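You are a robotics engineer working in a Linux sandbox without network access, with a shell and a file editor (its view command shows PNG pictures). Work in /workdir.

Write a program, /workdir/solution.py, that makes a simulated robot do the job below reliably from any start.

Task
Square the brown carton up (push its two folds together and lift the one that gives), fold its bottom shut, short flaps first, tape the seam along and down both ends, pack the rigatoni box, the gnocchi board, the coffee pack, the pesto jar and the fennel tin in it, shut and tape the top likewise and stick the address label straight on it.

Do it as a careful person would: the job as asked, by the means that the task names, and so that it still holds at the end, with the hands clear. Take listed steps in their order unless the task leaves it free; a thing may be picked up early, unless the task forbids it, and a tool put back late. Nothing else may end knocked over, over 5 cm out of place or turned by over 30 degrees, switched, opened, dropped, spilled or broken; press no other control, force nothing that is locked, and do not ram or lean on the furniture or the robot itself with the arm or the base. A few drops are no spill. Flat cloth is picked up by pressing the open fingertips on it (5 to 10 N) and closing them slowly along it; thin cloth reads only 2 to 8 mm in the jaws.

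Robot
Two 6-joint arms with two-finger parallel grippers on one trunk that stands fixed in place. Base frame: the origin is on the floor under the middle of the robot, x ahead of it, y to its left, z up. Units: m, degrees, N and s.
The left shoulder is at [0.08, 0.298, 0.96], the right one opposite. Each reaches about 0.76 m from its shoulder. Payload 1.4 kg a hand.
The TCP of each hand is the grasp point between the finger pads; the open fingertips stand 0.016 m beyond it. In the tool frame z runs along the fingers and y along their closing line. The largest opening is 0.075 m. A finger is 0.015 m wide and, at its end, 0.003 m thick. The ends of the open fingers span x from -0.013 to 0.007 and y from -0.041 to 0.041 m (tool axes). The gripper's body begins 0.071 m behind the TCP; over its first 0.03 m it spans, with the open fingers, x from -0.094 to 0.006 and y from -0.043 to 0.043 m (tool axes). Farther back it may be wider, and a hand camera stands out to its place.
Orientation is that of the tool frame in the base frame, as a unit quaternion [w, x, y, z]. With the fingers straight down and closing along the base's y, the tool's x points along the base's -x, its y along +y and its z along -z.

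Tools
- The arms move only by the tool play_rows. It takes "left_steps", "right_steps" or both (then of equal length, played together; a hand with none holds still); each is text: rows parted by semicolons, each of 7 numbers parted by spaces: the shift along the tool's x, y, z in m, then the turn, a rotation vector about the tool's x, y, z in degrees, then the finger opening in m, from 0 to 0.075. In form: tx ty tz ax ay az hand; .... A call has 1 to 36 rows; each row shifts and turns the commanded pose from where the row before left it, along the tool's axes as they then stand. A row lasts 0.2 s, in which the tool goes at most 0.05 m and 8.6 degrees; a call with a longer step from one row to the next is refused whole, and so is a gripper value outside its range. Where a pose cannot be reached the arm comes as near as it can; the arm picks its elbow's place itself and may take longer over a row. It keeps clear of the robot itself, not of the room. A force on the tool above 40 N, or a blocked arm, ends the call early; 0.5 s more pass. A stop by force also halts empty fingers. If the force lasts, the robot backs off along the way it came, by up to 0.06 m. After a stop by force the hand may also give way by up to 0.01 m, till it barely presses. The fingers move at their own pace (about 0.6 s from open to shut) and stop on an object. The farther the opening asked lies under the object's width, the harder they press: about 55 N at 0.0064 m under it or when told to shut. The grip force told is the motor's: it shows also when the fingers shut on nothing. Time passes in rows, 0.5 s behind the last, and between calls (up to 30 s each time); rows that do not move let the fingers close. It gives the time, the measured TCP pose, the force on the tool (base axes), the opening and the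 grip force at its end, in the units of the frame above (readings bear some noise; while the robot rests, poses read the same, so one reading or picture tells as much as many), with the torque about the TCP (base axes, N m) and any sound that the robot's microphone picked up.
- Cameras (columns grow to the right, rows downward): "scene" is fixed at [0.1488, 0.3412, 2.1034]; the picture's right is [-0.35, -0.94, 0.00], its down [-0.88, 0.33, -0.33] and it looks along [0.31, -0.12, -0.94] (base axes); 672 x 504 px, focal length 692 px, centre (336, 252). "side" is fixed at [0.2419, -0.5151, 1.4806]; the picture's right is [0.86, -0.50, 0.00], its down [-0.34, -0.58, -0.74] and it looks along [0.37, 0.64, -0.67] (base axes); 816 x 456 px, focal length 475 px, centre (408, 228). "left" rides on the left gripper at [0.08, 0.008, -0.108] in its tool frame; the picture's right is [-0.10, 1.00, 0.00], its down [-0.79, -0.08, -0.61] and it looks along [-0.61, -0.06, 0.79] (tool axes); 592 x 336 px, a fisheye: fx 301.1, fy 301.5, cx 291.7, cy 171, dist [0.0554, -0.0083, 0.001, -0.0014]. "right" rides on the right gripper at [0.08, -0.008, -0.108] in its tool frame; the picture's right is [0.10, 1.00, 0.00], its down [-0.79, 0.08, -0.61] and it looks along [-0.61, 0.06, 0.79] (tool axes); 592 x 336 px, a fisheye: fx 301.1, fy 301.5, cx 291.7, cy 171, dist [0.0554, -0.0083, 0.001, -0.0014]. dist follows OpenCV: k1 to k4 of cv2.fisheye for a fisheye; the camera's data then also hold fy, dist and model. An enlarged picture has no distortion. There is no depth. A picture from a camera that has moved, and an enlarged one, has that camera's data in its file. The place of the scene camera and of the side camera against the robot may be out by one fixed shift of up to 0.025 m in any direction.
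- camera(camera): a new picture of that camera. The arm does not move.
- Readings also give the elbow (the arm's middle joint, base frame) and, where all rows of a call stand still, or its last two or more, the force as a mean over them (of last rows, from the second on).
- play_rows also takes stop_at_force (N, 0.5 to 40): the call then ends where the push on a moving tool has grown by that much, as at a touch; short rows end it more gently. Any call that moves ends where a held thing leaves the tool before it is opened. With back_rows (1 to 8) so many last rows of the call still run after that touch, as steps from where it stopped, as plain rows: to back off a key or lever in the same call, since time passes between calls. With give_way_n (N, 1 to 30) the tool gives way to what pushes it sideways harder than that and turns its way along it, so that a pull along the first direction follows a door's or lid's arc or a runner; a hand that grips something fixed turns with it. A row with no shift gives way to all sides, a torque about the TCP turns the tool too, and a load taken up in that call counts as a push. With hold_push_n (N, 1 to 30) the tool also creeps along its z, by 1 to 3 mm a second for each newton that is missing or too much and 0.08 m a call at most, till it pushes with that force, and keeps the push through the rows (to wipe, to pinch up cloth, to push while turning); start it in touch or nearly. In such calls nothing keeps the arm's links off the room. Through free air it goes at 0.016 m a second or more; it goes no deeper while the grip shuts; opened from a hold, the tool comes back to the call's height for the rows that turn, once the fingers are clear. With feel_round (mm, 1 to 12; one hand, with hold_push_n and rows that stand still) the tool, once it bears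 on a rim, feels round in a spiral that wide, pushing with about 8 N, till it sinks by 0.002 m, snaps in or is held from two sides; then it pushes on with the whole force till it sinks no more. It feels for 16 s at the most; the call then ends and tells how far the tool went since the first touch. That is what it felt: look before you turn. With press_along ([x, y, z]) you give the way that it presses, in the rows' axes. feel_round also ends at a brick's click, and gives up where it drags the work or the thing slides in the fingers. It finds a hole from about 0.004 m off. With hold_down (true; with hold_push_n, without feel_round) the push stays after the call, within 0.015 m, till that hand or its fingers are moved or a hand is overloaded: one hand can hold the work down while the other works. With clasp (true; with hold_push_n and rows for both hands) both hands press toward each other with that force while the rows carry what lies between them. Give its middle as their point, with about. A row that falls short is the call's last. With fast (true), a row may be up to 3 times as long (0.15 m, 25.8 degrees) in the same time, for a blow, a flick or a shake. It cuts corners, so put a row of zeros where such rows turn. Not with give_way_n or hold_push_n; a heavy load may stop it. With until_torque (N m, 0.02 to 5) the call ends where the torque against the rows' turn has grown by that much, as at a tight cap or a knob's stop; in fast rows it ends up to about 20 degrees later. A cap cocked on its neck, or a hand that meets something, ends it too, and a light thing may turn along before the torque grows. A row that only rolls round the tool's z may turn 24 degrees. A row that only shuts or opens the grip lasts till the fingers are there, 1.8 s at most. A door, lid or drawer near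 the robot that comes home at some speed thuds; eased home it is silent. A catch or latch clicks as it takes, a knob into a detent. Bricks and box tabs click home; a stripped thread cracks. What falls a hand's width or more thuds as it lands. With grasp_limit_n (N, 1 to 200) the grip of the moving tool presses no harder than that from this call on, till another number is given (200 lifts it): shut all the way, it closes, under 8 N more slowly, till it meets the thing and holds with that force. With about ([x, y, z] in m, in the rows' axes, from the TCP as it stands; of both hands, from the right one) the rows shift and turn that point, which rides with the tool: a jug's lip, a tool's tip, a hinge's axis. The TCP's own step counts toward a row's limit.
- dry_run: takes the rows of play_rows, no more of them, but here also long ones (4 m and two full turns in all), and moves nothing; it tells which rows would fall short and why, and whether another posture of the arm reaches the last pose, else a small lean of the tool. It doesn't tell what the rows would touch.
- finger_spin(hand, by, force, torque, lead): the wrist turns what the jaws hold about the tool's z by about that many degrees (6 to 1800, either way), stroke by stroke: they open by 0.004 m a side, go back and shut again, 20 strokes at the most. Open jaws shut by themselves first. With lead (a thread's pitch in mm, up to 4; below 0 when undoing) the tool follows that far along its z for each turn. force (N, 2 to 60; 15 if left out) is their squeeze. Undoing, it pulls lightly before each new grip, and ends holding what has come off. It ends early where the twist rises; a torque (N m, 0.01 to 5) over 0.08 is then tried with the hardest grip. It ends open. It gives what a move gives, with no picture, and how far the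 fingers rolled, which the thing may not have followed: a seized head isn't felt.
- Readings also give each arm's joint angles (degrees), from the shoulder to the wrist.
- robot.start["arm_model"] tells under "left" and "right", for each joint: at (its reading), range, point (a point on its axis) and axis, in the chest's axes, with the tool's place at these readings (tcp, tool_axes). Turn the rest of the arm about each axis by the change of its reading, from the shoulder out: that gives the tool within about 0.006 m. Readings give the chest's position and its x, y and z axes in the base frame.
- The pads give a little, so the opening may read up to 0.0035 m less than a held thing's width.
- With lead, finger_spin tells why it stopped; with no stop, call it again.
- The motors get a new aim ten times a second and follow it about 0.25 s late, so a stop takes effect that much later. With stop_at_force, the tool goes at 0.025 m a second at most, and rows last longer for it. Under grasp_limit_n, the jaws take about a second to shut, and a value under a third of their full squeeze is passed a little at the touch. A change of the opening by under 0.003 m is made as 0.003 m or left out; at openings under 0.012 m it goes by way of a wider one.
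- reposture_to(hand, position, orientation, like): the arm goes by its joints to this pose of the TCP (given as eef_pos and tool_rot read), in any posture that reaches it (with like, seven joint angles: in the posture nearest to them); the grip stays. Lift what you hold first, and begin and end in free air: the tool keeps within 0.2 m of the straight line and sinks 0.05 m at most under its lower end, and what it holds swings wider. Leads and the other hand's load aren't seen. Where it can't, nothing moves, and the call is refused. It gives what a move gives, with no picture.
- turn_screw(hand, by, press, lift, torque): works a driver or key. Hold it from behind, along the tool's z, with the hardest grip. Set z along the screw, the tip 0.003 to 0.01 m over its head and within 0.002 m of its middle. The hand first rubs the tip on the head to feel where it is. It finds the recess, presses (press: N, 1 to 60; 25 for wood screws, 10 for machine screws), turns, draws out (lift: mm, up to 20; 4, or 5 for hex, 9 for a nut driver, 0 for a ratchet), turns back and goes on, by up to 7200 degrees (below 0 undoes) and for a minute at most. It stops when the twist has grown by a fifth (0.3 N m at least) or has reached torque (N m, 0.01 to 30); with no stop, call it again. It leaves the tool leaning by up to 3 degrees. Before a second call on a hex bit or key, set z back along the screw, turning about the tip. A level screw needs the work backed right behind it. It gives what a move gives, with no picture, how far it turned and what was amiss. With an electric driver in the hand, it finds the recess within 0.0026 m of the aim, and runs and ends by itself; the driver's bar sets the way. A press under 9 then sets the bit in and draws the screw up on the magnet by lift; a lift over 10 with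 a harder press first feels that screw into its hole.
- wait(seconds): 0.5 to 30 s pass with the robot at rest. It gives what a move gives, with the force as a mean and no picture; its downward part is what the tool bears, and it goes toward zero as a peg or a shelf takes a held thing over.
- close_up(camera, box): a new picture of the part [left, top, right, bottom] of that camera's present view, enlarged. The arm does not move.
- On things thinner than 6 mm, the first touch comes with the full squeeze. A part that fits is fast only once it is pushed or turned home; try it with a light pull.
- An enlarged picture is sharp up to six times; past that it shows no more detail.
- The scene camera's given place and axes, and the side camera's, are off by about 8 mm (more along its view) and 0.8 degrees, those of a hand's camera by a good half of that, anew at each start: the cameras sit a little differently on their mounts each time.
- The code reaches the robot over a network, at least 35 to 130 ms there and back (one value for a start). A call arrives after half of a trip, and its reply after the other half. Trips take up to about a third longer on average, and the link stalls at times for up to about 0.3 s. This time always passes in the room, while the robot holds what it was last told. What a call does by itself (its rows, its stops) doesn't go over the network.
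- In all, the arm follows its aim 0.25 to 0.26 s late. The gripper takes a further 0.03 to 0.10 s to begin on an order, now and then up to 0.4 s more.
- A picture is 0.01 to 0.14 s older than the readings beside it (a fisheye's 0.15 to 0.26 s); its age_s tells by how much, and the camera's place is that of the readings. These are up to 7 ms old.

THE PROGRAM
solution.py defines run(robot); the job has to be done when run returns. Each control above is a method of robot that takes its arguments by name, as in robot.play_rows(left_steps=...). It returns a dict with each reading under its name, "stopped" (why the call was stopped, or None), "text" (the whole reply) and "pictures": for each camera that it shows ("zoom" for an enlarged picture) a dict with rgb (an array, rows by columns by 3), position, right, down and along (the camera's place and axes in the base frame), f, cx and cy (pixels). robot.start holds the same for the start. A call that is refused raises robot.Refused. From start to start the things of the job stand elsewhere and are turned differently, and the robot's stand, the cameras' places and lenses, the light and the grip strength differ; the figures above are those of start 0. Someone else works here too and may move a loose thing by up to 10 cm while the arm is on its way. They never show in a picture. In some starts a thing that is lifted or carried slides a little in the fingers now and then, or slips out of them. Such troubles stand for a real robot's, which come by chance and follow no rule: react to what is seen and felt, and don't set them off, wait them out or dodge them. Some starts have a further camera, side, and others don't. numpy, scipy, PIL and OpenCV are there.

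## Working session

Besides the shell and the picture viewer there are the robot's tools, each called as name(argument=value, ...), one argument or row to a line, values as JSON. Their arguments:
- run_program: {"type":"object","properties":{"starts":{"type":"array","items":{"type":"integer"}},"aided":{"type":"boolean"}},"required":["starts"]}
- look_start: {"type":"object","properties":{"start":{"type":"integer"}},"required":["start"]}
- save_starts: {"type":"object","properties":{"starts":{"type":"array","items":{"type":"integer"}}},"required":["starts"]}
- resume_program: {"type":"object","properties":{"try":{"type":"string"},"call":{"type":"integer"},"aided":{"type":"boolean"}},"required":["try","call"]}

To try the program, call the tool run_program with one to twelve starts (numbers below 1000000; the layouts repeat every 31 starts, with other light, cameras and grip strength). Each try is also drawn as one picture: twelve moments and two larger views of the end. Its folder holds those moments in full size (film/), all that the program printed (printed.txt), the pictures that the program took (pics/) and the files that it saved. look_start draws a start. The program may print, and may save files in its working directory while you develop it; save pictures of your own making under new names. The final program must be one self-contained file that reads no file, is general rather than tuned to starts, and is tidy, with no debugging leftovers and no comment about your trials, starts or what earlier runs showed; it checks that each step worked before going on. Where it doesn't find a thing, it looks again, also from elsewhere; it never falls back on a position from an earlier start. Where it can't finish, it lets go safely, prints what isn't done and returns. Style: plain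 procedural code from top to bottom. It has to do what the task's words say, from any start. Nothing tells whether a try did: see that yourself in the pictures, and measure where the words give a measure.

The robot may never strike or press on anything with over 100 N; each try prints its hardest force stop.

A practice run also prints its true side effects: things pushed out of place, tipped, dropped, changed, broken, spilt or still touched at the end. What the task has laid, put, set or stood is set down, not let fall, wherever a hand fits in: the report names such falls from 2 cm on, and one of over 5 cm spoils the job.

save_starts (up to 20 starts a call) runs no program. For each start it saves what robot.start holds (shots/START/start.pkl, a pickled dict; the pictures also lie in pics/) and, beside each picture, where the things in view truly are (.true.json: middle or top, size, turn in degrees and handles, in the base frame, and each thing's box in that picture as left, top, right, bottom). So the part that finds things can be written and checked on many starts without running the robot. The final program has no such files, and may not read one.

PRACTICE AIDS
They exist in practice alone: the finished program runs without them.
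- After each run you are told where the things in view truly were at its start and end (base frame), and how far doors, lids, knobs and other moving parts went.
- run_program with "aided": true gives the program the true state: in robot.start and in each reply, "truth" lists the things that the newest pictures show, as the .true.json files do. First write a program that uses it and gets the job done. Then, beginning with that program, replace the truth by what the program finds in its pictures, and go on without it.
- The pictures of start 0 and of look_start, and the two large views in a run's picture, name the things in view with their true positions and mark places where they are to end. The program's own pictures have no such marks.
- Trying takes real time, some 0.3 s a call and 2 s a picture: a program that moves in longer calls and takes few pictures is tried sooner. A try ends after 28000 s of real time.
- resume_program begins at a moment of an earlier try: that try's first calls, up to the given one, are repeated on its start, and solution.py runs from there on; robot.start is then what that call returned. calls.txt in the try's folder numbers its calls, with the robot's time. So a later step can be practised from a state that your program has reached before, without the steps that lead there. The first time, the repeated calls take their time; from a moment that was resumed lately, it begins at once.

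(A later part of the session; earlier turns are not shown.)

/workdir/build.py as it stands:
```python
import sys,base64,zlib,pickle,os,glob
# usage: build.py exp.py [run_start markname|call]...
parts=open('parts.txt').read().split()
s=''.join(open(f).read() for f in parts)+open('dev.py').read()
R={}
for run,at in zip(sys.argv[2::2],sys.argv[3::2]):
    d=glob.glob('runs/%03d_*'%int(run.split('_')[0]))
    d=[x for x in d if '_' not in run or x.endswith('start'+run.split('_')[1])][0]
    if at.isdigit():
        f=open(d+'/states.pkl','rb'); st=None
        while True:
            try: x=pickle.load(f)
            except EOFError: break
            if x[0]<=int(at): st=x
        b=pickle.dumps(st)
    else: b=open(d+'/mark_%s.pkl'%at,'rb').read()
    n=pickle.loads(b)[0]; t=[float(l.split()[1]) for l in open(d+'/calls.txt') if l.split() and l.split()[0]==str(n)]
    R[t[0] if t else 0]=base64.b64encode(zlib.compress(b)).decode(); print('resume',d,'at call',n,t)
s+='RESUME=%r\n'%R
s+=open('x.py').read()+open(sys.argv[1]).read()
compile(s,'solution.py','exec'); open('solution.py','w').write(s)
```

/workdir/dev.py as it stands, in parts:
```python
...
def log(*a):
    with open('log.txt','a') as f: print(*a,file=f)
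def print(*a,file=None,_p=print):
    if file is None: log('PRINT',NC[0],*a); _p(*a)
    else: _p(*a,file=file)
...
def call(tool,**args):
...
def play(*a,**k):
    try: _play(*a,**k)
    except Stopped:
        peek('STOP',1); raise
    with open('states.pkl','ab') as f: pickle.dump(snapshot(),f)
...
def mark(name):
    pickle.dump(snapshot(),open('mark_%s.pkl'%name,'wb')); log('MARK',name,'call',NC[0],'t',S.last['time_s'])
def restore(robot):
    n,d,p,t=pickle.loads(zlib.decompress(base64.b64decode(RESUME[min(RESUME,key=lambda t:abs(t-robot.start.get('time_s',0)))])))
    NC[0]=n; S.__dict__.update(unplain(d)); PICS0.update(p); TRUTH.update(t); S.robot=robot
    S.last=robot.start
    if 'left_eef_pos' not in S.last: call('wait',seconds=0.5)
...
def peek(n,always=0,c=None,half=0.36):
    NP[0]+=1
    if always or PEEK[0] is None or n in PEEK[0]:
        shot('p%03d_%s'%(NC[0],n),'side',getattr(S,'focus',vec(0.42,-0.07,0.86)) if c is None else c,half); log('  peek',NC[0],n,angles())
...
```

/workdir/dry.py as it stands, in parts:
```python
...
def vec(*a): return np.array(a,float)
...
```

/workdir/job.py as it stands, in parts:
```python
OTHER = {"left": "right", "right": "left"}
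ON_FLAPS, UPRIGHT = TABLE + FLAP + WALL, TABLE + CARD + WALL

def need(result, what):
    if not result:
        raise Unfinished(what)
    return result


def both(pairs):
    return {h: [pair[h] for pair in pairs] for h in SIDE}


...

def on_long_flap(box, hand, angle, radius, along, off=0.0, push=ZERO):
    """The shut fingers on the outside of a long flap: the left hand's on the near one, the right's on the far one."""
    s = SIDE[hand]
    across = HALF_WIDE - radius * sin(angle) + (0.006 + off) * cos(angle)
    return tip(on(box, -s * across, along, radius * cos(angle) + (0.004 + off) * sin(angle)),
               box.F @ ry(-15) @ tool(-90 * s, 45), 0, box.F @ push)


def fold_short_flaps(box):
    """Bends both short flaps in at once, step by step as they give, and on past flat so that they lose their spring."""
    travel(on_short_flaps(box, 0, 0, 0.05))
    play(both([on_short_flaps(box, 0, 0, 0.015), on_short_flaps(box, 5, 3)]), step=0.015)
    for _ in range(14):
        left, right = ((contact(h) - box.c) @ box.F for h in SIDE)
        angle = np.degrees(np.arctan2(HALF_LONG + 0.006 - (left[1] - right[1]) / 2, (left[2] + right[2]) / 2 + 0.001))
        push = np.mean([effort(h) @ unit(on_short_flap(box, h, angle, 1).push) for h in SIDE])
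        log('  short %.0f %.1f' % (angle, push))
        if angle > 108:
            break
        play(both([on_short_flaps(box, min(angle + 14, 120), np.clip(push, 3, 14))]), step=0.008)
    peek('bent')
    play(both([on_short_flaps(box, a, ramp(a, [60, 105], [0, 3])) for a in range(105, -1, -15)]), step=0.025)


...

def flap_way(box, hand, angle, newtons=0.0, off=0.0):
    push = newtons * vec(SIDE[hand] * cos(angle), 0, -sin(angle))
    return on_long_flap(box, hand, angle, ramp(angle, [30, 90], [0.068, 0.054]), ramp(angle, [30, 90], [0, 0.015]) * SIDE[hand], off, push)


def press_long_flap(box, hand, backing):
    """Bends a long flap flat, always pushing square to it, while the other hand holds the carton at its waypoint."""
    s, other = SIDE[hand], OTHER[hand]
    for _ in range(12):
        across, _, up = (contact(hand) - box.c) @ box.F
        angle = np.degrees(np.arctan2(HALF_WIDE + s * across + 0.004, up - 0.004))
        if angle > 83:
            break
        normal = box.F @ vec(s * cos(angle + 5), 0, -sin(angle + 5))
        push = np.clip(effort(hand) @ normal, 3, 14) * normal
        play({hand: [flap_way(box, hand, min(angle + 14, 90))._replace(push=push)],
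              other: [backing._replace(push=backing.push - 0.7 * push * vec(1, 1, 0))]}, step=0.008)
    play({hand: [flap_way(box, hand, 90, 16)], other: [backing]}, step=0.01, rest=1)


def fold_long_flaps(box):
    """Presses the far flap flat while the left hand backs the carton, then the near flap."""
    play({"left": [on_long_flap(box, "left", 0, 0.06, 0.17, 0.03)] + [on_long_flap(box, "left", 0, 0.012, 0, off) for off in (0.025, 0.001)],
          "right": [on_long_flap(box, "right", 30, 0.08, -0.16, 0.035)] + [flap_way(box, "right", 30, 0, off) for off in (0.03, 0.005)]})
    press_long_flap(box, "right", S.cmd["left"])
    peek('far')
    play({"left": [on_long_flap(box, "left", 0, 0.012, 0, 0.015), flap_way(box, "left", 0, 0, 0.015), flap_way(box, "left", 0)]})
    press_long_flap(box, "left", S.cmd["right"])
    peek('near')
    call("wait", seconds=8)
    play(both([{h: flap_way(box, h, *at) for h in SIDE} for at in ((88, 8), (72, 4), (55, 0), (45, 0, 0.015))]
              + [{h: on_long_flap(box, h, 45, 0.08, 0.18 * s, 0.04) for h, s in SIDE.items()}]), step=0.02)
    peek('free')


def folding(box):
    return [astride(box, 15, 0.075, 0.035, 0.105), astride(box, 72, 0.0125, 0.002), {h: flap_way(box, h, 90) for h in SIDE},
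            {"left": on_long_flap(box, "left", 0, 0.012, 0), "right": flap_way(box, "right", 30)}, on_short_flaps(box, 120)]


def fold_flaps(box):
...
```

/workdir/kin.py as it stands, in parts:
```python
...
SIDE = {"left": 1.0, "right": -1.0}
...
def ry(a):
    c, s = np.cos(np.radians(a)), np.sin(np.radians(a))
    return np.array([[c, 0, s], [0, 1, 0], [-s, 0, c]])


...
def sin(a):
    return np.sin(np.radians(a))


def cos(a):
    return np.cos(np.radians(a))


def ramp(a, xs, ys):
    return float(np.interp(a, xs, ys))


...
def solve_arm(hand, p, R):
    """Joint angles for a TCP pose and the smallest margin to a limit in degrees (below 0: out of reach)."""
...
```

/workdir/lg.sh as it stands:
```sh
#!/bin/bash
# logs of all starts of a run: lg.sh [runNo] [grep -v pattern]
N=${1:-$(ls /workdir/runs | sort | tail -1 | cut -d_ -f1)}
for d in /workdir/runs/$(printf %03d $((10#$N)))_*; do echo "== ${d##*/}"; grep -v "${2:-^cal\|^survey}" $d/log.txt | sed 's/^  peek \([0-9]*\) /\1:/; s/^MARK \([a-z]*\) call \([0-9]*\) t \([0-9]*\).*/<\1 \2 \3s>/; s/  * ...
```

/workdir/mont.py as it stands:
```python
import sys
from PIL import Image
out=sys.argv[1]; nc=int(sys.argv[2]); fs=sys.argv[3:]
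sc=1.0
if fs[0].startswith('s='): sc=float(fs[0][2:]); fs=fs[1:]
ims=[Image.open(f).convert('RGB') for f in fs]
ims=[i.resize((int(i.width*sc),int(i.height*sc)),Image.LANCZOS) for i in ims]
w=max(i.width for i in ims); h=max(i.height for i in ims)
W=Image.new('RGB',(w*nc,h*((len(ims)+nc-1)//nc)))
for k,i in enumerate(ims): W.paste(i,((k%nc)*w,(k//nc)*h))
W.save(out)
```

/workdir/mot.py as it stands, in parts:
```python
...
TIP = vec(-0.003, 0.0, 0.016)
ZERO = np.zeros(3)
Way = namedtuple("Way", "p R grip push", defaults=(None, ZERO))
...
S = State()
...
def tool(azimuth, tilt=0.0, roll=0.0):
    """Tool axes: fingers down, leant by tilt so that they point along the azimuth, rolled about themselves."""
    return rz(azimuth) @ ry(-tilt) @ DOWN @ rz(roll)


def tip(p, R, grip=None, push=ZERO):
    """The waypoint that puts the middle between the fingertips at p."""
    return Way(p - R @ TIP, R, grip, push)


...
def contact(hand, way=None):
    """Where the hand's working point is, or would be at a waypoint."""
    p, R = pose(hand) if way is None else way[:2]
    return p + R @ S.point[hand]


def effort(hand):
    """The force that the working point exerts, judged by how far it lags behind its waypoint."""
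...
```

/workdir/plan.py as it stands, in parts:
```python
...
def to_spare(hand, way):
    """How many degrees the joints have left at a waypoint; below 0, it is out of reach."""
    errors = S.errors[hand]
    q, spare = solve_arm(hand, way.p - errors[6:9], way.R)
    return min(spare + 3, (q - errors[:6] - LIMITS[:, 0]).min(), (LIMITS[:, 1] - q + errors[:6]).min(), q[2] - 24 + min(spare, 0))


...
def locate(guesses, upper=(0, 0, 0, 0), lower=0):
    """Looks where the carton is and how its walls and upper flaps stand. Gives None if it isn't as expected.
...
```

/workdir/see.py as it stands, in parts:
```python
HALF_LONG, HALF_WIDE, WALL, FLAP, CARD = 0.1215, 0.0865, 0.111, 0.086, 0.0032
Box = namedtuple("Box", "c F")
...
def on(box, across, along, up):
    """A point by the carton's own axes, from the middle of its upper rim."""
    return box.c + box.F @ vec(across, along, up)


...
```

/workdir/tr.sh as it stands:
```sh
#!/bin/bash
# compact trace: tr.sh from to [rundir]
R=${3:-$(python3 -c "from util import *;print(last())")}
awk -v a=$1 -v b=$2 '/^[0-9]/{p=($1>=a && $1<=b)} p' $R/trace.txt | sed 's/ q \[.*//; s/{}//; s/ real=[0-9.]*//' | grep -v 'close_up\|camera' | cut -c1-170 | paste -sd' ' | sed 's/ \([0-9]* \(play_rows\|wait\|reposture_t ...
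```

```bash
cd /workdir; ./lg.sh 52 | cut -c1-900; ls runs/052_start9/*.png | head -40
```

```text
== 052_start14
<survey 50 63s>; 55:push rw=4; 58:eighty rw=70
LOC 63 [0.476 -0.038] h 5 off [1 -2] [19 0 0 0 -0] sup 0.62 err [1 -1 14] 1 ;  rw=19; <crease 63 92s>; slide 0.08; 66:cage rw=19; 68:ninety rw=98; 70:hundred ltf=2 rw=101; 73:over ltf=2 rw=135
LOC 79 [0.476 -0.042] h 4 off [-1 7] [91 0 -0 -0 -0] sup 0.72 err [1 -1 -2] 0 ;  rw=91; <square 79 125s>; 84:hang rw=89
LOC 91 [0.454 -0.04 ] h -0 off [-6 -0] [89 -1 1 -1 -0] sup 0.74 err [-1 -0 2] 0 ;  rw=90; <stand 91 146s>; s7 2.4; s17 4.1; s28 5.8; s42 6.1; s58 5.9; s73 5.4; s87 5.0; s99 5.1; s109 4.9; 102:bent lbf=115 rbf=110 rw=90; 107:lean bbf=68 lbf=88 rbf=88 rw=90; 129:near bbf=51 fbf=-3 ftf=-11 lbf=87 rbf=92 rw=90
LOC 135 [0.51 -0.063] h -13 off [56 -23] [90 45 49 63 68] sup 0.72 err [-0 1 0] 1 ;  bbf=50 lbf=87 rbf=87 rw=90; <fold 135 223s>
LOC 146 None ;  bbf=50 lbf=87 rbf=87 rw=90
FAIL Unfinished turn ['need']
EASED right 141 unclasp [0.6 -0.24 1.01] [-3 64 14 106 46 -62] 27deg 0mm; END 146 245.0
== 052_start18
<survey 52 73s>; 57:push rw=4; 60:eighty rw=69
LOC 65 [0.364 -0.12 ] h -1 off [2 -0] [19 0 0 -0 0] sup 0.79 err [0 1 14] 0 ;  rw=19; <crease 65 99s>; slide 0.12; 68:cage rw=19; 70:ninety rw=96; 72:hundred ltf=3 rw=99; 75:over ltf=3 rw=135
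LOC 81 [0.363 -0.162] h -1 off [-0 10] [92 -0 0 -0 -1] sup 0.87 err [1 0 -2] -0 ;  rw=91; <square 81 134s>
LOC 92 [0.429 -0.056] h 0 off [-1 4] [88 -0 -0 0 -0] sup 0.93 err [0 2 -1] 1 ;  rw=88; 97:hang rw=86
LOC 104 [0.413 -0.048] h 3 off [-7 2] [85 1 -1 1 -1] sup 0.87 err [-0 3 0] 1 ;  rw=86; <stand 104 175s>; s7 2.0; s17 4.4; s29 6.0; s44 6.0; s60 5.5; s74 6.0; s88 5.7; s100 5.5; s112 5.2; 115:bent lbf=117 rbf=117 rw=89; 120:lean bbf=68 lbf=88 rbf=89 rw=89; 141:near bbf=51 fbf=-3 ftf=-10 lbf=87 rbf=91 rw=89
LOC 147 [0.468 -0.064] h -8 off [56 -16] [88 45 52 74 67] sup 0.66 err [-0 3 0] 0 ;  bbf=51 lbf=86 rbf=88 rw=89; <fold 147 254s>
LOC 158 [0.401 -0.13 ] h 38 off [-19 -10] [89 45 52 67 62] sup 0.68 err [2 -1 0] 1 ;  bbf=51 lbf=86 rbf=88 rw=89; <turn 158 277s>; <gun 167 300s>; drop None; Traceback (most recent call last):;  File "solution.py", line 1424, in run;  try: main(robot);  ~~~~^^^^^^^;  File "solution.py", line 1449, in main;  hold_flaps(box); lay_tape(box);  ~~~~~~~~^^^^^;  File "solution.py", line 1289, in lay_tape;  S.point["right"] = S.roller = S.roller + (0.012 - drop) * GUN_GRASP.T @ X;  ~~~~~~^~~~~~; TypeError: unsupported operand type(s) for -: 'float' and 'NoneType'; 
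EASED right 122 lean_far_flap [0.48 -0.26 1.03] [-13 14 97 55 22 -123] 8deg 0mm
EASED right 153 unclasp [0.55 -0.25 1.01] [-4 63 14 111 46 -65] 27deg 0mm; END 177 321.4
== 052_start28
<survey 58 85s>; 63:push rw=3; 66:eighty rw=69
LOC 71 [0.401 -0.032] h 28 off [1 -2] [19 0 -0 -0 -0] sup 0.67 err [2 1 14] 1 ;  rw=19; <crease 71 113s>; slide 0.09; 74:cage rw=19; 76:ninety rw=97; 78:hundred ltf=4 rw=101; 81:over ltf=4 rw=135
LOC 87 [0.408 -0.04 ] h 28 off [-3 10] [92 0 -0 -0 -1] sup 0.69 err [1 2 -2] 0 ;  rw=91; <square 87 149s>
LOC 98 [0.427 -0.047] h 2 off [-3 2] [82 -0 0 0 -0] sup 0.82 err [1 2 1] 1 ;  rw=81; 103:hang rw=85
LOC 110 [0.414 -0.038] h 2 off [-6 2] [84 0 -0 1 -1] sup 0.87 err [1 3 0] 0 ;  rw=85; <stand 110 190s>; s7 2.5; s16 4.4; s27 6.2; s41 6.8; s57 7.1; s71 7.2; s85 7.3; s98 6.6; s111 6.1; 121:bent lbf=115 rbf=117 rw=89; 126:lean bbf=68 lbf=88 rbf=89 rw=90; 148:near bbf=51 fbf=-4 ftf=-10 lbf=87 rbf=91 rw=89
LOC 154 [0.467 -0.061] h -11 off [53 -22] [89 44 52 68 71] sup 0.72 err [1 3 0] -0 ;  bbf=51 lbf=87 rbf=88 rw=89; <fold 154 268s>
LOC 165 [0.398 -0.135] h 36 off [-22 -15] [89 40 51 58 64] sup 0.56 err [4 -0 0] -0 ;  bbf=50 lbf=87 rbf=88 rw=89; <turn 165 290s>; <gun 173 311s>; drop 0.013649787361296961; edge 0.011034215393114485; 192:half bbf=90 lbf=90 rbf=90; !! 199 the left forearm leant on something, up to 6 N; !! 200 right hand out of reach, approached as far as the arm can: row 2 (row 2: the arm would meet the other arm; sho; 201:STOP bbf=90 btf=3 lbf=90 rbf=90 rw=89
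FAIL Stopped out of reach ['lay_tape', 'play', 'play']
EASED right 82 swing_walls [0.48 -0.21 0.98] [3 61 15 106 58 -30] 22deg 0mm
EASED right 160 unclasp [0.56 -0.25 1.01] [-5 63 14 109 45 -67] 24deg 0mm; END 201 365.3
== 052_start9
<survey 50 68s>; 55:push rw=3; 58:eighty rw=70
LOC 63 [0.403 -0.117] h -0 off [-1 1] [19 0 0 0 -0] sup 0.80 err [0 1 14] 0 ;  rw=20; <crease 63 97s>; slide 0.0; 66:cage rw=20; 68:ninety rw=99; 70:hundred rw=101; 73:over rw=135
LOC 79 [0.402 -0.04 ] h -1 off [-1 9] [92 0 0 0 -0] sup 0.82 err [1 2 -2] -0 ;  rw=91; <square 79 131s>; 84:hang rw=89
LOC 91 [0.412 -0.035] h -0 off [-8 5] [87 1 -1 1 -1] sup 0.72 err [-1 4 0] 0 ;  rw=90; <stand 91 153s>; s8 1.9; s17 4.8; s29 6.1; s43 7.4; s59 7.2; s74 7.3; s88 7.2; s102 6.1; s113 5.9; 102:bent lbf=120 rbf=119 rw=90; 107:lean bbf=69 lbf=89 rbf=88 rw=90; 128:near bbf=52 fbf=-4 ftf=-12 lbf=87 rbf=90 rw=90
LOC 134 [0.467 -0.056] h -12 off [54 -21] [90 44 52 71 68] sup 0.59 err [-1 1 0] 0 ;  bbf=51 lbf=87 rbf=87 rw=90; <fold 134 231s>
LOC 145 [0.401 -0.141] h 35 off [-19 -21] [90 45 50 63 65] sup 0.56 err [3 -0 0] 0 ;  bbf=50 lbf=87 rbf=87 rw=90; <turn 145 254s>; <gun 159 285s>; drop None; Traceback (most recent call last):;  File "solution.py", line 1424, in run;  try: main(robot);  ~~~~^^^^^^^;  File "solution.py", line 1449, in main;  hold_flaps(box); lay_tape(box);  ~~~~~~~~^^^^^;  File "solution.py", line 1289, in lay_tape;  S.point["right"] = S.roller = S.roller + (0.012 - drop) * GUN_GRASP.T @ X;  ~~~~~~^~~~~~; TypeError: unsupported operand type(s) for -: 'float' and 'NoneType'; 
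EASED right 140 unclasp [0.56 -0.25 1.01] [-5 63 14 110 45 -64] 26deg 0mm; END 169 305.4
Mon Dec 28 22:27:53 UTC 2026
runs/052_start9/film.png
runs/052_start9/p054_push.png
runs/052_start9/p057_eighty.png
runs/052_start9/p065_cage.png
runs/052_start9/p067_ninety.png
runs/052_start9/p069_hundred.png
runs/052_start9/p072_over.png
runs/052_start9/p083_hang.png
runs/052_start9/p101_bent.png
runs/052_start9/p106_lean.png
runs/052_start9/p127_near.png
```

```bash
cd /workdir; python3 mont.py v/m.png 2 s=0.8 runs/052_start9/p106_lean.png runs/052_start9/p127_near.png runs/052_start28/p191_half.png runs/052_start28/p200_STOP.png; ./tr.sh 110 130 runs/052_start9
```

```text
110 t=193.3 l cmd [0.478 0.165 1.025] err [-0 2 -3] rot [0 0 0] F [5 1 1] w 0.0747 r cmd [0.477 -0.235 1.025] err [2 1 1] rot [-1 0 -0] F [-3 3 -2] w 0.0751
111 t=196.8 l cmd [0.319 -0.035 0.949] err [-1 2 -1] rot [0 0 0] F [-5 4 -2] w 0.0000 r cmd [0.475 -0.035 1 ] err [0 1 -1] rot [-0 0 0] F [7 1 3] w 0.0000
112 t=198.2 l cmd [0.319 -0.035 0.949] err [1 3 -1] rot [0 -0 1] ff [2 -0 0] F [-1 1 -2] w 0.0000 r cmd [0.462 -0.038 0.99 ] err [-0 3 0] rot [1 -0 0] ff [-3 0 -2] F [9 1 4] w 0.0000
113 t=199.5 l cmd [0.319 -0.035 0.949] err [1 3 -1] rot [0 -0 0] ff [1 -0 0] F [1 0 2] w 0.0000 r cmd [0.452 -0.041 0.977] err [2 4 4] rot [1 -1 1] ff [-2 0 -2] F [6 2 4] w 0.0000
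114 t=200.5 l cmd [0.319 -0.035 0.949] err [1 3 -1] rot [0 -0 0] ff [1 -0 0] F [-0 0 1] w 0.0000 r cmd [0.447 -0.044 0.966] err [2 6 5] rot [1 -1 1] ff [-2 0 -3] F [4 2 4] w 0.0000
115 t=201.5 l cmd [0.319 -0.035 0.949] err [1 3 -1] rot [0 -0 0] ff [1 -0 0] F [-2 -1 -1] w 0.0000 r cmd [0.445 -0.046 0.955] err [1 6 3] rot [1 -1 1] ff [-2 0 -4] F [5 2 4] w 0.0000
116 t=202.7 l cmd [0.319 -0.035 0.949] err [-0 2 -1] rot [0 -0 0] ff [1 -0 0] F [2 -2 1] w 0.0000 r cmd [0.445 -0.049 0.944] err [1 3 3] rot [1 -0 0] ff [-1 0 -4] F [0 0 5] w 0.0000
117 t=204.2 l cmd [0.319 -0.035 0.949] err [-1 1 -1] rot [0 0 0] F [0 1 -2] w 0.0000 r cmd [0.445 -0.05 0.941] err [7 -1 -0] rot [-0 -2 -0] ff [-0 0 -16] F [-0 -1 14] w 0.0000
118 t=205.7 l cmd [0.32 -0.035 1.005] err [-1 1 -0] rot [-0 0 0] F [-3 3 -1] w 0.0000
119 t=206.9 l cmd [0.333 -0.035 1.004] err [5 3 -0] rot [0 -2 1] ff [3 -0 -0] F [-4 2 -2] w 0.0000 r cmd [0.445 -0.05 0.941] err [5 1 -0] rot [0 -1 -0] ff [-2 0 -16] F [0 1 14] w 0.0000
120 t=208.2 l cmd [0.353 -0.035 0.999] err [-0 3 -2] rot [0 -0 0] ff [3 -0 -1] F [-6 2 -2] w 0.0000 r cmd [0.445 -0.05 0.941] err [4 2 -1] rot [0 -1 -0] ff [-2 0 -16] F [-2 -0 13] w 0.0000
121 t=209.4 l cmd [0.366 -0.032 0.987] err [-5 3 -4] rot [0 1 0] ff [2 -0 -2] F [-6 3 -2] w 0.0000 r cmd [0.445 -0.05 0.941] err [3 1 -1] rot [-0 -1 0] ff [-2 0 -16] F [-2 -1 12] w 0.0000
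122 t=210.7 l cmd [0.375 -0.028 0.973] err [-1 5 -5] rot [1 0 1] ff [2 -0 -3] F [-0 -0 2] w 0.0000 r cmd [0.445 -0.05 0.941] err [-13 -13 -22] rot [-4 4 -2] ff [-2 0 -16] F [1 0 4] w 0.0000
123 t=211.9 l cmd [0.38 -0.024 0.955] err [-3 3 -1] rot [0 0 -0] ff [1 -0 -3] F [-5 2 7] w 0.0000 r cmd [0.445 -0.05 0.941] err [-11 -14 -22] rot [-4 4 -2] ff [-1 0 -16] F [3 2 3] w 0.0000
124 t=213.2 l cmd [0.38 -0.02 0.941] err [5 -4 12] rot [-2 -3 -1] ff [1 -0 -4] F [-4 1 17] w 0.0000 r cmd [0.445 -0.05 0.941] err [-4 -14 -20] rot [-5 2 -3] ff [-0 0 -16] F [4 0 3] w 0.0000
125 t=214.2 l cmd [0.38 -0.02 0.941] err [7 -3 10] rot [-1 -4 -1] ff [1 -0 -10] F [-5 3 20] w 0.0000 r cmd [0.445 -0.05 0.941] err [-2 -14 -19] rot [-4 2 -3] ff [-1 0 -16] F [4 1 2] w 0.0000
126 t=215.2 l cmd [0.38 -0.02 0.941] err [6 -3 6] rot [-1 -3 -1] ff [1 -0 -13] F [-4 2 21] w 0.0000 r cmd [0.445 -0.05 0.941] err [-2 -14 -19] rot [-4 2 -3] ff [-1 0 -16] F [5 1 2] w 0.0000
127 t=216.2 l cmd [0.38 -0.02 0.941] err [6 -2 3] rot [-1 -3 -1] ff [0 -0 -16] F [-5 0 20] w 0.0000 r cmd [0.445 -0.05 0.941] err [-2 -14 -19] rot [-4 2 -3] ff [-0 0 -16] F [7 3 4] w 0.0000
129 wait t=225.2 {'seconds': 8}
130 t=229.3 l cmd [0.35 0.145 1.025] err [1 2 -3] rot [0 0 0] F [-1 -1 -2] w 0.0000 r cmd [0.475 -0.215 1.025] err [-1 0 1] rot [-0 -0 -0] F [-4 1 -1] w 0.0000
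```

View /workdir/v/m.png

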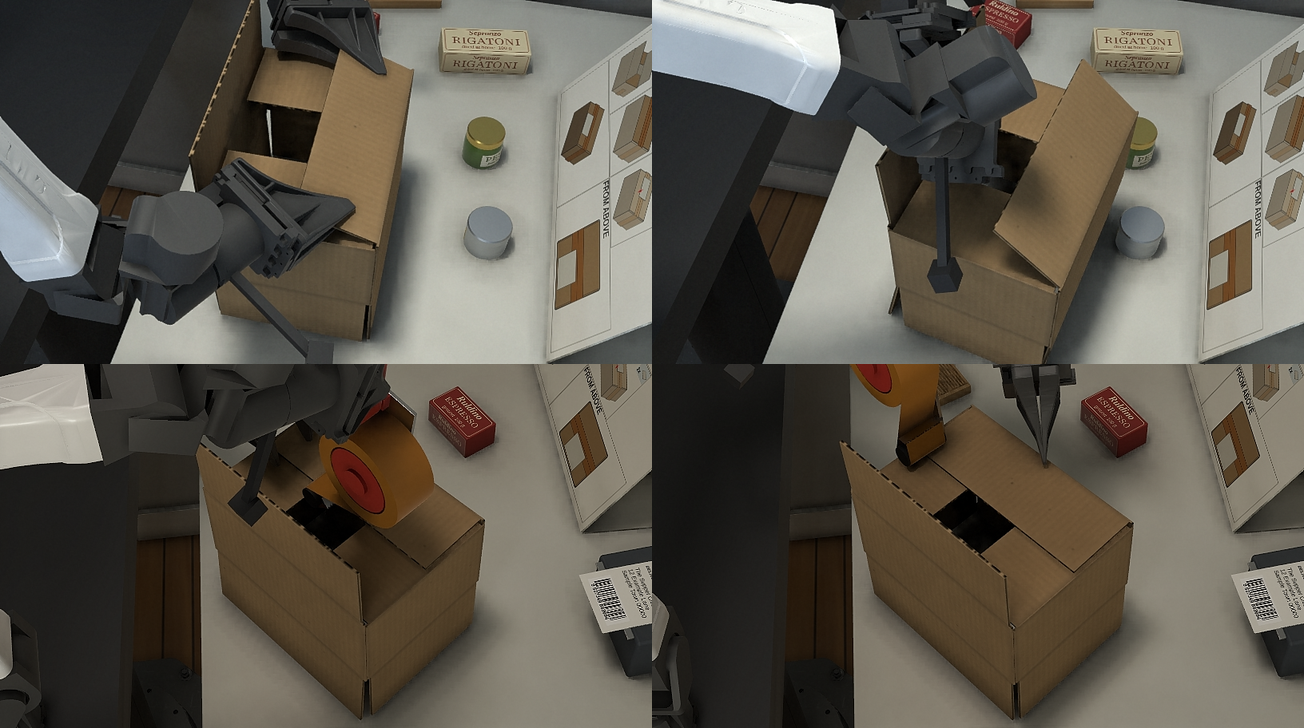

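```bash
cd /workdir; export OMP_NUM_THREADS=1 OPENBLAS_NUM_THREADS=1; cat dry.py | head -60; cat > t.py <<'E'
exec(''.join(open(f).read() for f in open('parts.txt').read().split()))
S.errors={h:np.zeros(15) for h in SIDE}
for lean,tilt,roll in ((0,45,25),(8,45,35),(15,45,42),(15,35,35),(15,55,50),(20,45,48)):
    out=[]
    for c in ((0.42,-0.04),(0.48,-0.04),(0.42,0.06),(0.42,-0.14),(0.52,-0.04)):
      for z in (ON_FLAPS,UPRIGHT):
        box=Box(vec(*c,z),np.eye(3)); R=ry(-lean)@tool(90,tilt,roll)
        w=tip(on(box,0.025,0,0.004)-0.039*R@Y,R,0.075)
        out.append('%.0f'%to_spare('right',w))
        if c==(0.42,-0.04) and z==ON_FLAPS: q=solve_arm('right',w.p,w.R)[0].round(0)
    print(lean,tilt,roll,(0.075*R@Y).round(3),q,out)
E
python3 t.py
```

```text
# kinematic dry run: dry.py exp.py [layouts]
import sys,os,pickle,json,glob,subprocess
import numpy as np
subprocess.run(['python3','build.py',sys.argv[1]]); src=open('solution.py').read()
def things(n):
    T={}
    for x in glob.glob('/workdir/shots/%d/pics/*.true.json'%n): T.update({t['name']:t for t in json.load(open(x))['things']})
    return T
exec(open('lay.py').read().split('def corners')[0].split('\n',1)[1].replace("'shots/","'/workdir/shots/"))
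os.makedirs('/tmp/dry',exist_ok=True); os.chdir('/tmp/dry')
def vec(*a): return np.array(a,float)
for n in ([int(a) for a in sys.argv[2:]] or range(31)):
    G={}; exec(src,G); rz=G['rz']; Rot=G['Rot']; S=G['S']; T=things(n)
    for f in glob.glob('*'): os.remove(f)
    class Fake:
        def __init__(s):
            s.start=pickle.load(open('/workdir/shots/%d/start.pkl'%n,'rb')); s.r={k:v for k,v in s.start.items() if k not in('pictures','truth')}; s.r.update(text='',stopped=None)
        def play_rows(s,**a):
            for h in G['SIDE']:
                if h+'_steps' in a:
                    p,R=S.sent[h]; q=Rot.from_matrix(R).as_quat(); rows=a[h+'_steps'].split(';')
                    s.r[h+'_eef_pos']=list(p); s.r[h+'_tool_rot']=[q[3],*q[:3]]; s.r[h+'_grip_width']=float(rows[-1].split()[-1]) or 0.022
            s.r['time_s']=round(s.r['time_s']+0.2*len(rows)+0.6,1); return dict(s.r)
        def wait(s,seconds): s.r['time_s']+=seconds; return dict(s.r)
    c=T['brown carton']; yaw=c['yaw']+90
    flat=G['lying'](vec(*c['centre'])-0.085*rz(yaw)@G['Y'],yaw,2)
    lab=T['address label']; edge={0:.32,3:.315,5:.165,7:.21,9:.22,10:.27,14:.365,19:.18,24:.16,28:.215}.get(n,max(0.16,min(c['centre'][0]-0.17,lab['centre'][0]-0.42)))
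    def study():
        G['play']({h:G['joint_path'](h,G['REST']) for h in G['SIDE']}); S.gauge=(np.eye(3),0,0)
        k=[len(G['study_postures'](h,flat)) for h in G['SIDE']] if os.environ.get('POST') else [10]
        if min(k)<10: G['log']('postures',k)
        return flat
    def survey(b):
        S.roller=-G['GUN_GRASP'].T@G['HANDLE']; S.edge=edge; S.goods={g:G['Find'](vec(*T[g]['centre'][:2],0.74+T[g]['size'][2]),T[g]['yaw'],2) for g in G['GOODS']}
        S.label=G['Find'](vec(*lab['centre']),lab['yaw']+90,2); S.gun=G['Find'](vec(edge+0.25,min(-0.36,max(-0.51,c['centre'][1]-0.41)),0.792),10,2)
        S.left_bound = max([0.44] + [at.p[1] + 0.03 for at in S.goods.values()]); S.far_bound = max([0.68, S.edge + 0.46] + [at.p[0] + 0.05 for at in S.goods.values()])
    def locate(guesses,upper=(0,0,0,0),lower=0): box,angle=guesses[0]; G['watch'](box); G['log']('at','%.0f,%.0f/%.0f'%(*G['middle_of'](box)[:2]*100,G['heading'](box.F))) if np.abs(box.c-getattr(S,'was',0)).max()>0.001 else 0; S.was=box.c; return box,vec(angle,*upper,0,0,0,0),1
    def find_gun(close): G['look_at']('right',S.gun.p+vec(-0.08,-0.03,0),0.27,(-80,100),S.around); return S.gun
    G.update(study_carton=study,survey=survey,locate=locate,find_gun=find_gun,snap=lambda *a,**k:None,peek=lambda *a,**k:None,mark=lambda *a:None,feel=lambda *a,**k:0.012,effort=lambda h:S.cmd[h].push,snapshot=lambda:0)
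    if os.path.exists('/workdir/dry2.py'): exec(open('/workdir/dry2.py').read())
    G['run'](Fake())
    L=open('log.txt').read().split('\n'); W={}
    for l in L:
        if l.startswith('EASED'):
            w=l.split(); k=w[1][0]+':'+w[3][:8]; v=(int(w[-2][:-3]),int(w[-1][:-2])); W[k]=tuple(np.maximum(W.get(k,(0,0)),v))
    if len(sys.argv)>2: print('\n'.join(L))
    else: print(n,' '.join(l[3:].replace('  ',' ') for l in L if l.startswith('at ')),'|',' '.join('%s %d/%d'%(k,*v) for k,v in W.items() if k[2:]!='watch' and v[0]+v[1]>11),*[l for l in L if not l.startswith(('EASED','at ','survey','gun','END','drop','edge','far wall','  short'))])
0 45 25 [-0.068  0.022  0.022] [ 18.  39.  67.  57.  48. -40.] ['31', '46', '-11', '25', '28', '43', '20', '37', '-48', '-25']
8 45 35 [-0.065  0.03   0.022] [ 18.  33.  78.  45.  50. -31.] ['43', '48', '25', '41', '42', '54', '32', '44', '-22', '15']
15 45 42 [-0.063  0.035  0.02 ] [ 18.  28.  87.  35.  52. -25.] ['50', '50', '40', '49', '52', '57', '42', '44', '14', '33']
15 35 35 [-0.066  0.035  0.008] [ 22.  28.  80.  44.  63. -31.] ['44', '61', '31', '47', '40', '54', '39', '56', '-12', '26']
15 55 50 [-0.059  0.033  0.033] [ 15.  29.  92.  26.  41. -18.] ['39', '39', '38', '38', '46', '46', '33', '33', '23', '36']
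20 45 48 [-0.061  0.039  0.02 ] [ 18.  24.  93.  29.  53. -21.] ['51', '51', '48', '50', '58', '59', '45', '45', '28', '42']
```

```bash
cd /workdir; python3 - <<'E'
s=open('job.py').read()
a=s.index('def on_long_flap'); b=s.index('def fold_short_flaps')
s=s[:a]+'''def on_long_flap(box, hand, angle, radius, along, off=0.0, push=ZERO):
    """The shut left fingers on the outside of the near flap, or the inner one of the open right fingers on the far flap.

    When that flap is flat, the outer finger stands behind the far wall."""
    s = SIDE[hand]
    across = HALF_WIDE - radius * sin(angle) + (0.006 + off) * cos(angle)
    point = on(box, -s * across, along, radius * cos(angle) + (0.004 + off) * sin(angle))
    if hand == "left":
        return tip(point, box.F @ ry(-15) @ tool(-90, 45), 0, box.F @ push)
    R = box.F @ ry(-15) @ tool(90, 45, 42)
    return Way(point - R @ INNER_FINGER, R, 0.075, box.F @ push)


'''+s[b:]
s=s.replace('ON_FLAPS, UPRIGHT =','INNER_FINGER = TIP + 0.039 * Y\nON_FLAPS, UPRIGHT =')
a=s.index('def flap_way'); b=s.index('def folding')
s=s[:a]+'''def flap_way(box, hand, angle, newtons=0.0, off=0.0):
    push = newtons * vec(SIDE[hand] * cos(angle), 0, -sin(angle))
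    along = ramp(angle, [30, 90], [-0.015, 0.015]) if hand == "left" else -0.005
    return on_long_flap(box, hand, angle, ramp(angle, [30, 80], [0.068, 0.052]), along, off, push)


def press_long_flap(box, hand, backing):
    """Bends a long flap flat, always pushing square to it, while the other hand holds the carton at its waypoint."""
    s, other = SIDE[hand], OTHER[hand]
    for _ in range(14):
        held = box._replace(c=on(box, ((contact(other) - contact(other, backing)) @ box.F)[0], 0, 0))
        across, _, up = (contact(hand) - held.c) @ box.F
        angle = np.degrees(np.arctan2(HALF_WIDE + s * across + 0.004, up - 0.004))
        normal = box.F @ vec(s * cos(angle + 5), 0, -sin(angle + 5))
        push = np.clip(effort(hand) @ normal, 3, 14) * normal
        log('  long %.0f %.1f %.0f' % (angle, np.linalg.norm(push), 1000 * (held.c - box.c)[0]))
        if angle > 83:
            break
        play({hand: [flap_way(held, hand, min(angle + 14, 90))._replace(push=push)],
              other: [backing._replace(push=backing.push - 0.8 * push * vec(1, 1, 0))]}, step=0.008)
    play({hand: [flap_way(box, hand, 90, 18)], other: [backing]}, step=0.01, rest=1)


def fold_long_flaps(box):
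    """Presses the far flap flat while the left hand backs the carton, then the near flap."""
    S.point["right"] = INNER_FINGER
    play({"left": [on_long_flap(box, "left", 0, 0.06, 0.17, 0.03)] + [on_long_flap(box, "left", 0, 0.012, 0, off) for off in (0.025, 0.001)],
          "right": [on_long_flap(box, "right", 30, 0.08, -0.15, 0.035)] + [flap_way(box, "right", 30, 0, off) for off in (0.03, 0.005)]})
    press_long_flap(box, "right", S.cmd["left"])
    peek('far')
    backing = on_long_flap(box, "right", 90, 0.062, -0.005, 0, vec(0, 0, -18))
    play({"left": [on_long_flap(box, "left", 0, 0.012, 0, 0.015), flap_way(box, "left", 0, 0, 0.015), flap_way(box, "left", 0)],
          "right": [S.cmd["right"], backing]})
    press_long_flap(box, "left", backing)
    peek('near')
    call("wait", seconds=8)
    play(both([{h: flap_way(box, h, *at) for h in SIDE} for at in ((88, 8), (72, 4), (55, 0), (45, 0, 0.015))]
              + [{h: on_long_flap(box, h, 45, 0.08, 0.17 * s, 0.04) for h, s in SIDE.items()}]), step=0.02)
    S.point["right"] = TIP
    peek('free')


'''+s[b:]
open('job.py','w').write(s)
E
cat > f2.py <<'E'
def main(robot):
    restore(robot); PEEK[0]=('far','near','free','half','down','top','over'); box=S.box
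    fold_long_flaps(box)
    S.box=box=need(locate([(box,90)],(45,45,60,60)),'fold')[0]; mark('fold')
E
python3 build.py f2.py 52_9 110
```

```text
resume runs/052_start9 at call 110 [193.3]
```

resume_program(
  try="runs/052_start9",
  call=110,
  aided=true,
)

```text
start 9: the program ran to its end; ended at 234 s after 26 calls; force stops 0; side effects: none; picture: runs/053_start9/film.png
truly, at the start (base frame, m): brown carton middle [0.41, -0.045, 0.742], turned -90.0 degrees; rigatoni box middle [0.591, 0.324, 0.761], turned 10.0 degrees; brown carton inside top [0.36, -0.045, 0.828], turned -90.0 degrees; gnocchi board middle [0.455, 0.44, 0.748], turned 12.0 degrees; coffee pack middle [0.386, 0.341, 0.76], turned -20.0 degrees; pesto jar middle [0.605, 0.144, 0.766], turned 67.0 degrees; fennel tin middle [0.623, 0.008, 0.76], turned -145.0 degrees; address label middle [0.635, -0.3, 0.815], turned -90.0 degrees; red tape gun middle [0.439, -0.466, 0.769], turned 10.0 degrees; brown carton right bottom flap middle [0.315, -0.25, 0.745], turned to -0.0 degrees (shut 90.0, open 0.0); brown carton back bottom flap middle [0.311, -0.215, 0.752], turned to 0.0 degrees (shut 90.0, open 0.0); brown carton left bottom flap middle [0.315, -0.01, 0.749], turned to 0.0 degrees (shut 90.0, open 0.0); brown carton right wall middle [0.41, -0.25, 0.745], turned to 2.0 degrees (shut 90.0, open 0.0); brown carton left wall middle [0.41, -0.01, 0.749], turned to 2.0 degrees (shut 90.0, open 0.0); brown carton back wall middle [0.41, -0.215, 0.752], turned to 178.0 degrees (shut 90.0, open 0.0); brown carton front bottom flap middle [0.311, -0.045, 0.742], turned to 0.0 degrees (shut 90.0, open 0.0)
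truly, at the end (base frame, m): brown carton middle [0.337, -0.036, 0.881], turned -93.0 degrees; rigatoni box middle [0.591, 0.324, 0.761], turned 10.0 degrees; brown carton inside top [0.424, -0.04, 0.931], turned -93.0 degrees; gnocchi board middle [0.455, 0.44, 0.748], turned 12.0 degrees; coffee pack middle [0.386, 0.341, 0.76], turned -20.0 degrees; pesto jar middle [0.605, 0.144, 0.766], turned 67.0 degrees; fennel tin middle [0.623, 0.008, 0.76], turned -145.0 degrees; address label middle [0.635, -0.3, 0.815], turned -90.0 degrees; brown carton right bottom flap middle [0.42, -0.119, 0.935], turned to 87.6 degrees (shut 90.0, open 0.0); brown carton left bottom flap middle [0.428, 0.039, 0.935], turned to 87.6 degrees (shut 90.0, open 0.0); brown carton right wall middle [0.418, -0.162, 0.881], turned to 90.1 degrees (shut 90.0, open 0.0); brown carton left wall middle [0.429, 0.082, 0.881], turned to 90.1 degrees (shut 90.0, open 0.0); brown carton front bottom flap middle [0.371, -0.038, 0.963], turned to 52.5 degrees (shut 90.0, open 0.0); brown carton back bottom flap middle [0.476, -0.042, 0.963], turned to 52.8 degrees (shut 90.0, open 0.0); brown carton right top flap middle [0.418, -0.162, 0.787], turned to -0.0 degrees (shut 90.0, open 0.0); brown carton left top flap middle [0.429, 0.081, 0.787], turned to 1.3 degrees (shut 90.0, open 0.0)
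truly, parts that move: brown carton right bottom flap turns from 90 (shut) to 0 (open) degrees: -0 at the start, -0 to 118.6 on the way, 87.6 at the end; brown carton back bottom flap turns from 90 (shut) to 0 (open) degrees: 0 at the start, 0 to 90.3 on the way, 52.8 at the end; brown carton left bottom flap turns from 90 (shut) to 0 (open) degrees: 0 at the start, 0 to 119.7 on the way, 87.6 at the end; brown carton right wall turns from 90 (shut) to 0 (open) degrees: 2 at the start, 2 to 135 on the way, 90.1 at the end; brown carton left wall turns from 90 (shut) to 0 (open) degrees: 2 at the start, 2 to 135 on the way, 90.1 at the end; brown carton back wall turns from 90 (shut) to 0 (open) degrees: 178 at the start, 45 to 178 on the way, 89.9 at the end; brown carton front bottom flap turns from 90 (shut) to 0 (open) degrees: 0 at the start, 0 to 90.3 on the way, 52.5 at the end; brown carton back top flap turns from 90 (shut) to 0 (open) degrees: 0 at the start, -2.3 to 1.6 on the way, -0.1 at the end
```

```bash
cd /workdir; ./lg.sh; python3 mont.py v/m.png 3 s=0.55 runs/053_start9/p*.png; ./tr.sh 110 130 | cut -c1-200
```

```text
== 053_start9
 long 23 3.0 -3;  long 41 3.0 1;  long 54 3.3 1;  long 66 3.8 1;  long 76 4.6 1;  long 86 5.2 -0; 118:far bbf=90 fbf=3 lbf=90 rbf=90 rw=90;  long -14 3.0 12;  long 2 3.0 10;  long 9 4.6 13;  long 18 6.3 15;  long 29 7.0 15;  long 43 7.0 15;  long 59 6.3 14;  long 73 5.9 14;  long 87 4.9 13; 129:near bbf=90 fbf=90 lbf=90 rbf=90 rw=90; 132:free bbf=53 fbf=52 lbf=88 rbf=88 rw=90
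LOC 136 [0.418 -0.036] h -3 off [6 -1] [88 54 51 68 67] sup 0.71 err [0 3 0] 0 ;  bbf=53 fbf=52 lbf=88 rbf=88 rw=90; <fold 136 233s>; END 136 233.0
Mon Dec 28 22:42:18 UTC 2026
111 t=197.5 l cmd [0.319 -0.035 0.949] err [-3 1 -3] rot [0 0 0] F [-6 4 -1] w 0.0000 r cmd [0.475 -0.04 1 ] err [1 1 -1] rot [0 -0 0] F [9 2 3] w 0.0751
112 t=198.7 l cmd [0.319 -0.035 0.949] err [1 3 -2] rot [1 -0 1] ff [2 -0 0] F [-6 4 -2] w 0.0000 r cmd [0.461 -0.04 0.992] err [-1 2 -0] rot [0 0 0] ff [-3 0 -1] F [-5 -2 -1] w 0.0747
113 t=199.9 l cmd [0.319 -0.035 0.949] err [1 3 -2] rot [0 -0 1] ff [2 -0 0] F [1 -4 0] w 0.0000 r cmd [0.454 -0.04 0.975] err [1 1 1] rot [0 -0 0] ff [-2 0 -2] F [9 1 4] w 0.0747
114 t=201.0 l cmd [0.319 -0.035 0.949] err [1 3 -2] rot [0 -0 1] ff [1 -0 0] F [2 -2 1] w 0.0000 r cmd [0.45 -0.04 0.961] err [2 3 3] rot [1 -1 0] ff [-2 0 -3] F [5 0 5] w 0.0751
115 t=202.0 l cmd [0.319 -0.035 0.949] err [1 3 -2] rot [0 -0 1] ff [1 -0 0] F [-1 1 -2] w 0.0000 r cmd [0.45 -0.04 0.95] err [3 3 3] rot [1 -1 0] ff [-1 0 -4] F [2 1 6] w 0.0751
116 t=203.0 l cmd [0.319 -0.035 0.949] err [-0 2 -2] rot [0 -0 0] ff [1 -0 0] F [-2 1 1] w 0.0000 r cmd [0.448 -0.04 0.941] err [5 3 3] rot [1 -2 0] ff [-1 0 -5] F [6 1 8] w 0.0751
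117 t=204.5 l cmd [0.319 -0.035 0.949] err [-1 2 -2] rot [0 0 0] F [-1 0 -0] w 0.0000 r cmd [0.447 -0.04 0.941] err [7 -1 -1] rot [0 -2 -0] ff [-0 0 -18] F [-3 -0 18] w 0.0751
119 t=206.2 l cmd [0.32 -0.05 1.005] err [-1 1 -1] rot [-0 -0 0] F [-3 4 -3] w 0.0000 r cmd [0.437 -0.04 0.941] err [12 1 -0] rot [0 -3 0] ff [0 0 -18] F [4 1 16] w 0.0751
120 t=207.4 l cmd [0.332 -0.05 1.005] err [2 3 -0] rot [0 -0 1] ff [3 -0 0] F [-6 3 -2] w 0.0000 r cmd [0.437 -0.04 0.941] err [10 2 -0] rot [0 -3 0] ff [-2 0 -18] F [5 -1 18] w 0.0751
121 t=208.7 l cmd [0.349 -0.05 1.003] err [-4 1 -1] rot [-0 1 0] ff [3 -0 -0] F [-6 2 1] w 0.0000 r cmd [0.437 -0.04 0.941] err [13 1 -0] rot [-0 -4 -0] ff [-2 0 -18] F [4 1 16] w 0.0751
122 t=209.7 l cmd [0.36 -0.05 1.001] err [-5 1 -1] rot [-0 1 0] ff [4 -0 -1] F [-10 2 0] w 0.0000 r cmd [0.437 -0.04 0.941] err [15 1 -0] rot [0 -4 -0] ff [-4 0 -18] F [3 0 16] w 0.0751
123 t=210.7 l cmd [0.371 -0.049 0.997] err [-4 0 -1] rot [-0 1 0] ff [6 -0 -2] F [-8 1 4] w 0.0000 r cmd [0.437 -0.04 0.941] err [15 1 -0] rot [-0 -4 -0] ff [-5 0 -18] F [2 -0 14] w 0.0751
124 t=212.0 l cmd [0.38 -0.043 0.986] err [-1 -2 1] rot [-1 -0 -0] ff [6 -0 -4] F [-5 -2 6] w 0.0000 r cmd [0.437 -0.04 0.941] err [15 1 -0] rot [-0 -4 -0] ff [-5 0 -18] F [3 -0 14] w 0.0751
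125 t=213.2 l cmd [0.387 -0.037 0.973] err [2 1 -1] rot [0 -1 0] ff [5 -0 -5] F [-4 0 6] w 0.0000 r cmd [0.437 -0.04 0.941] err [14 1 -0] rot [-0 -5 0] ff [-4 0 -18] F [5 2 16] w 0.0751
126 t=214.4 l cmd [0.39 -0.029 0.957] err [3 -3 3] rot [-1 -1 -0] ff [3 -0 -6] F [1 -3 6] w 0.0000 r cmd [0.437 -0.04 0.941] err [14 1 -0] rot [-0 -5 0] ff [-2 0 -18] F [4 1 17] w 0.0751
127 t=215.5 l cmd [0.391 -0.022 0.944] err [4 -0 0] rot [-0 -1 0] ff [1 -0 -6] F [1 -1 6] w 0.0000 r cmd [0.437 -0.04 0.941] err [13 1 -0] rot [-0 -4 0] ff [-1 0 -18] F [2 1 17] w 0.0751
128 t=217.3 l cmd [0.378 -0.02 0.941] err [8 -1 -2] rot [-0 -2 0] ff [0 -0 -18] F [1 -1 15] w 0.0000 r cmd [0.437 -0.04 0.941] err [13 1 -1] rot [-0 -4 0] ff [0 0 -18] F [1 -0 19] w 0.0751
130 wait t=226.3 {'seconds': 8}
```

View /workdir/v/m.png

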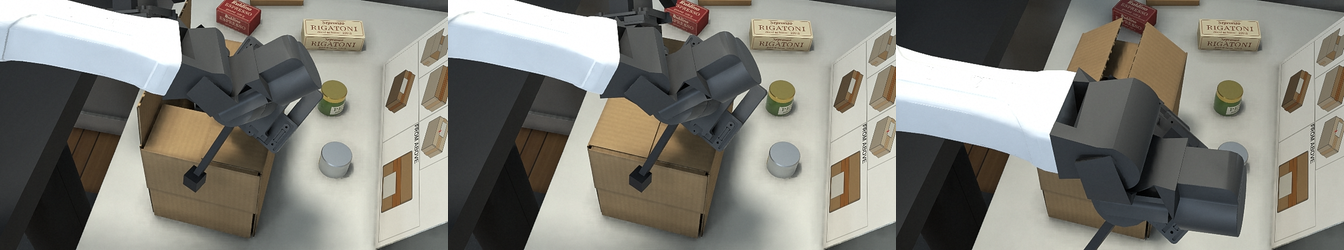

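```bash
cd /workdir; grep -l "snap" runs/*/trace.txt 2>/dev/null; grep -n -i "cut\|blade" job_old.py job_v2.py e1[5-9].py e2*.py | head -20; tail -5 runs/052_start28/log.txt >/dev/null; ./tr.sh 185 201 runs/052_start28 | cut -c1-220
```

```text
runs/036_start9/trace.txt
runs/037_start9/trace.txt
runs/046_start9/trace.txt
runs/047_start9/trace.txt
job_old.py:182:    """Rolls the tape up the right wall, along the seam and down the left wall, and cuts it."""
job_v2.py:377:    """Rolls the tape up the right wall, along the seam and down the left wall, and cuts it."""
e24.py:14:    play({'right':[gun_way(box,e+0.04,-0.03,70),gun_way(box,e+0.04,0.06,60)]}); peek('up'); mark('cut')
185 t=337.9 r cmd [0.471 -0.236 0.912] err [2 2 3] rot [1 -1 1] ff [-7 5 1] F [-1 -5 -7] w 0.0218
186 t=338.9 r cmd [0.471 -0.235 0.929] err [1 1 1] rot [0 -0 1] ff [-7 5 1] F [-0 -3 -9] w 0.0218
187 t=342.3 r cmd [0.46 -0.221 0.953] err [-16 14 2] rot [2 3 1] ff [-1 2 0] F [3 -1 -1] w 0.0218
188 t=343.4 r cmd [0.459 -0.218 0.951] err [-10 6 -1] rot [1 2 0] ff [1 1 -8] F [2 -2 4] w 0.0218
189 t=344.4 r cmd [0.445 -0.199 0.95 ] err [9 -8 -0] rot [-1 -1 0] ff [2 1 -8] F [1 -2 4] w 0.0218
190 t=346.0 r cmd [0.415 -0.159 0.949] err [12 -9 0] rot [-2 -2 -0] ff [2 1 -8] F [5 -2 5] w 0.0218
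191 t=347.8 r cmd [0.383 -0.114 0.949] err [2 0 0] rot [0 -0 1] ff [0 2 -8] F [3 -0 5] w 0.0218
193 t=351.8 l cmd [0.443 0.091 1.017] err [1 0 0] rot [1 -0 0] F [-8 -1 -3] w 0.0000
194 t=354.0 r cmd [0.368 -0.094 0.95 ] err [-3 8 -0] rot [2 1 0] ff [0 1 -8] F [0 -0 0] w 0.0218
195 t=356.0 r cmd [0.353 -0.074 0.95 ] err [-0 0 -1] rot [0 0 -0] ff [-0 0 -8] F [0 -1 1] w 0.0218
196 t=358.1 r cmd [0.34 -0.055 0.949] err [0 -3 -1] rot [-0 0 -0] ff [-1 -0 -8] F [2 -1 4] w 0.0218
197 t=360.0 r cmd [0.328 -0.039 0.948] err [-1 -5 -0] rot [-1 0 -0] ff [-1 0 -8] F [0 -1 5] w 0.0218
198 t=362.2 l cmd [0.443 -0.089 0.949] err [-0 -1 1] rot [-0 -0 -0] F [-4 2 2] w 0.0000
199 t=364.2 l cmd [0.443 -0.089 0.941] err [9 -1 -3] rot [0 -3 1] ff [0 0 -22] F [-0 1 18] w 0.0000  ['the left forearm leant on something, up to 6 N']
200 t=365.3 r cmd [0.309 -0.013 0.926] err [18 -37 23] rot [-1 1 -1] ff [0 0 -1] F [2 -6 -1] w 0.0218  ['right hand out of reach, approached as far as the arm can: row 2 (row 2: the arm would meet the other arm; short by
```

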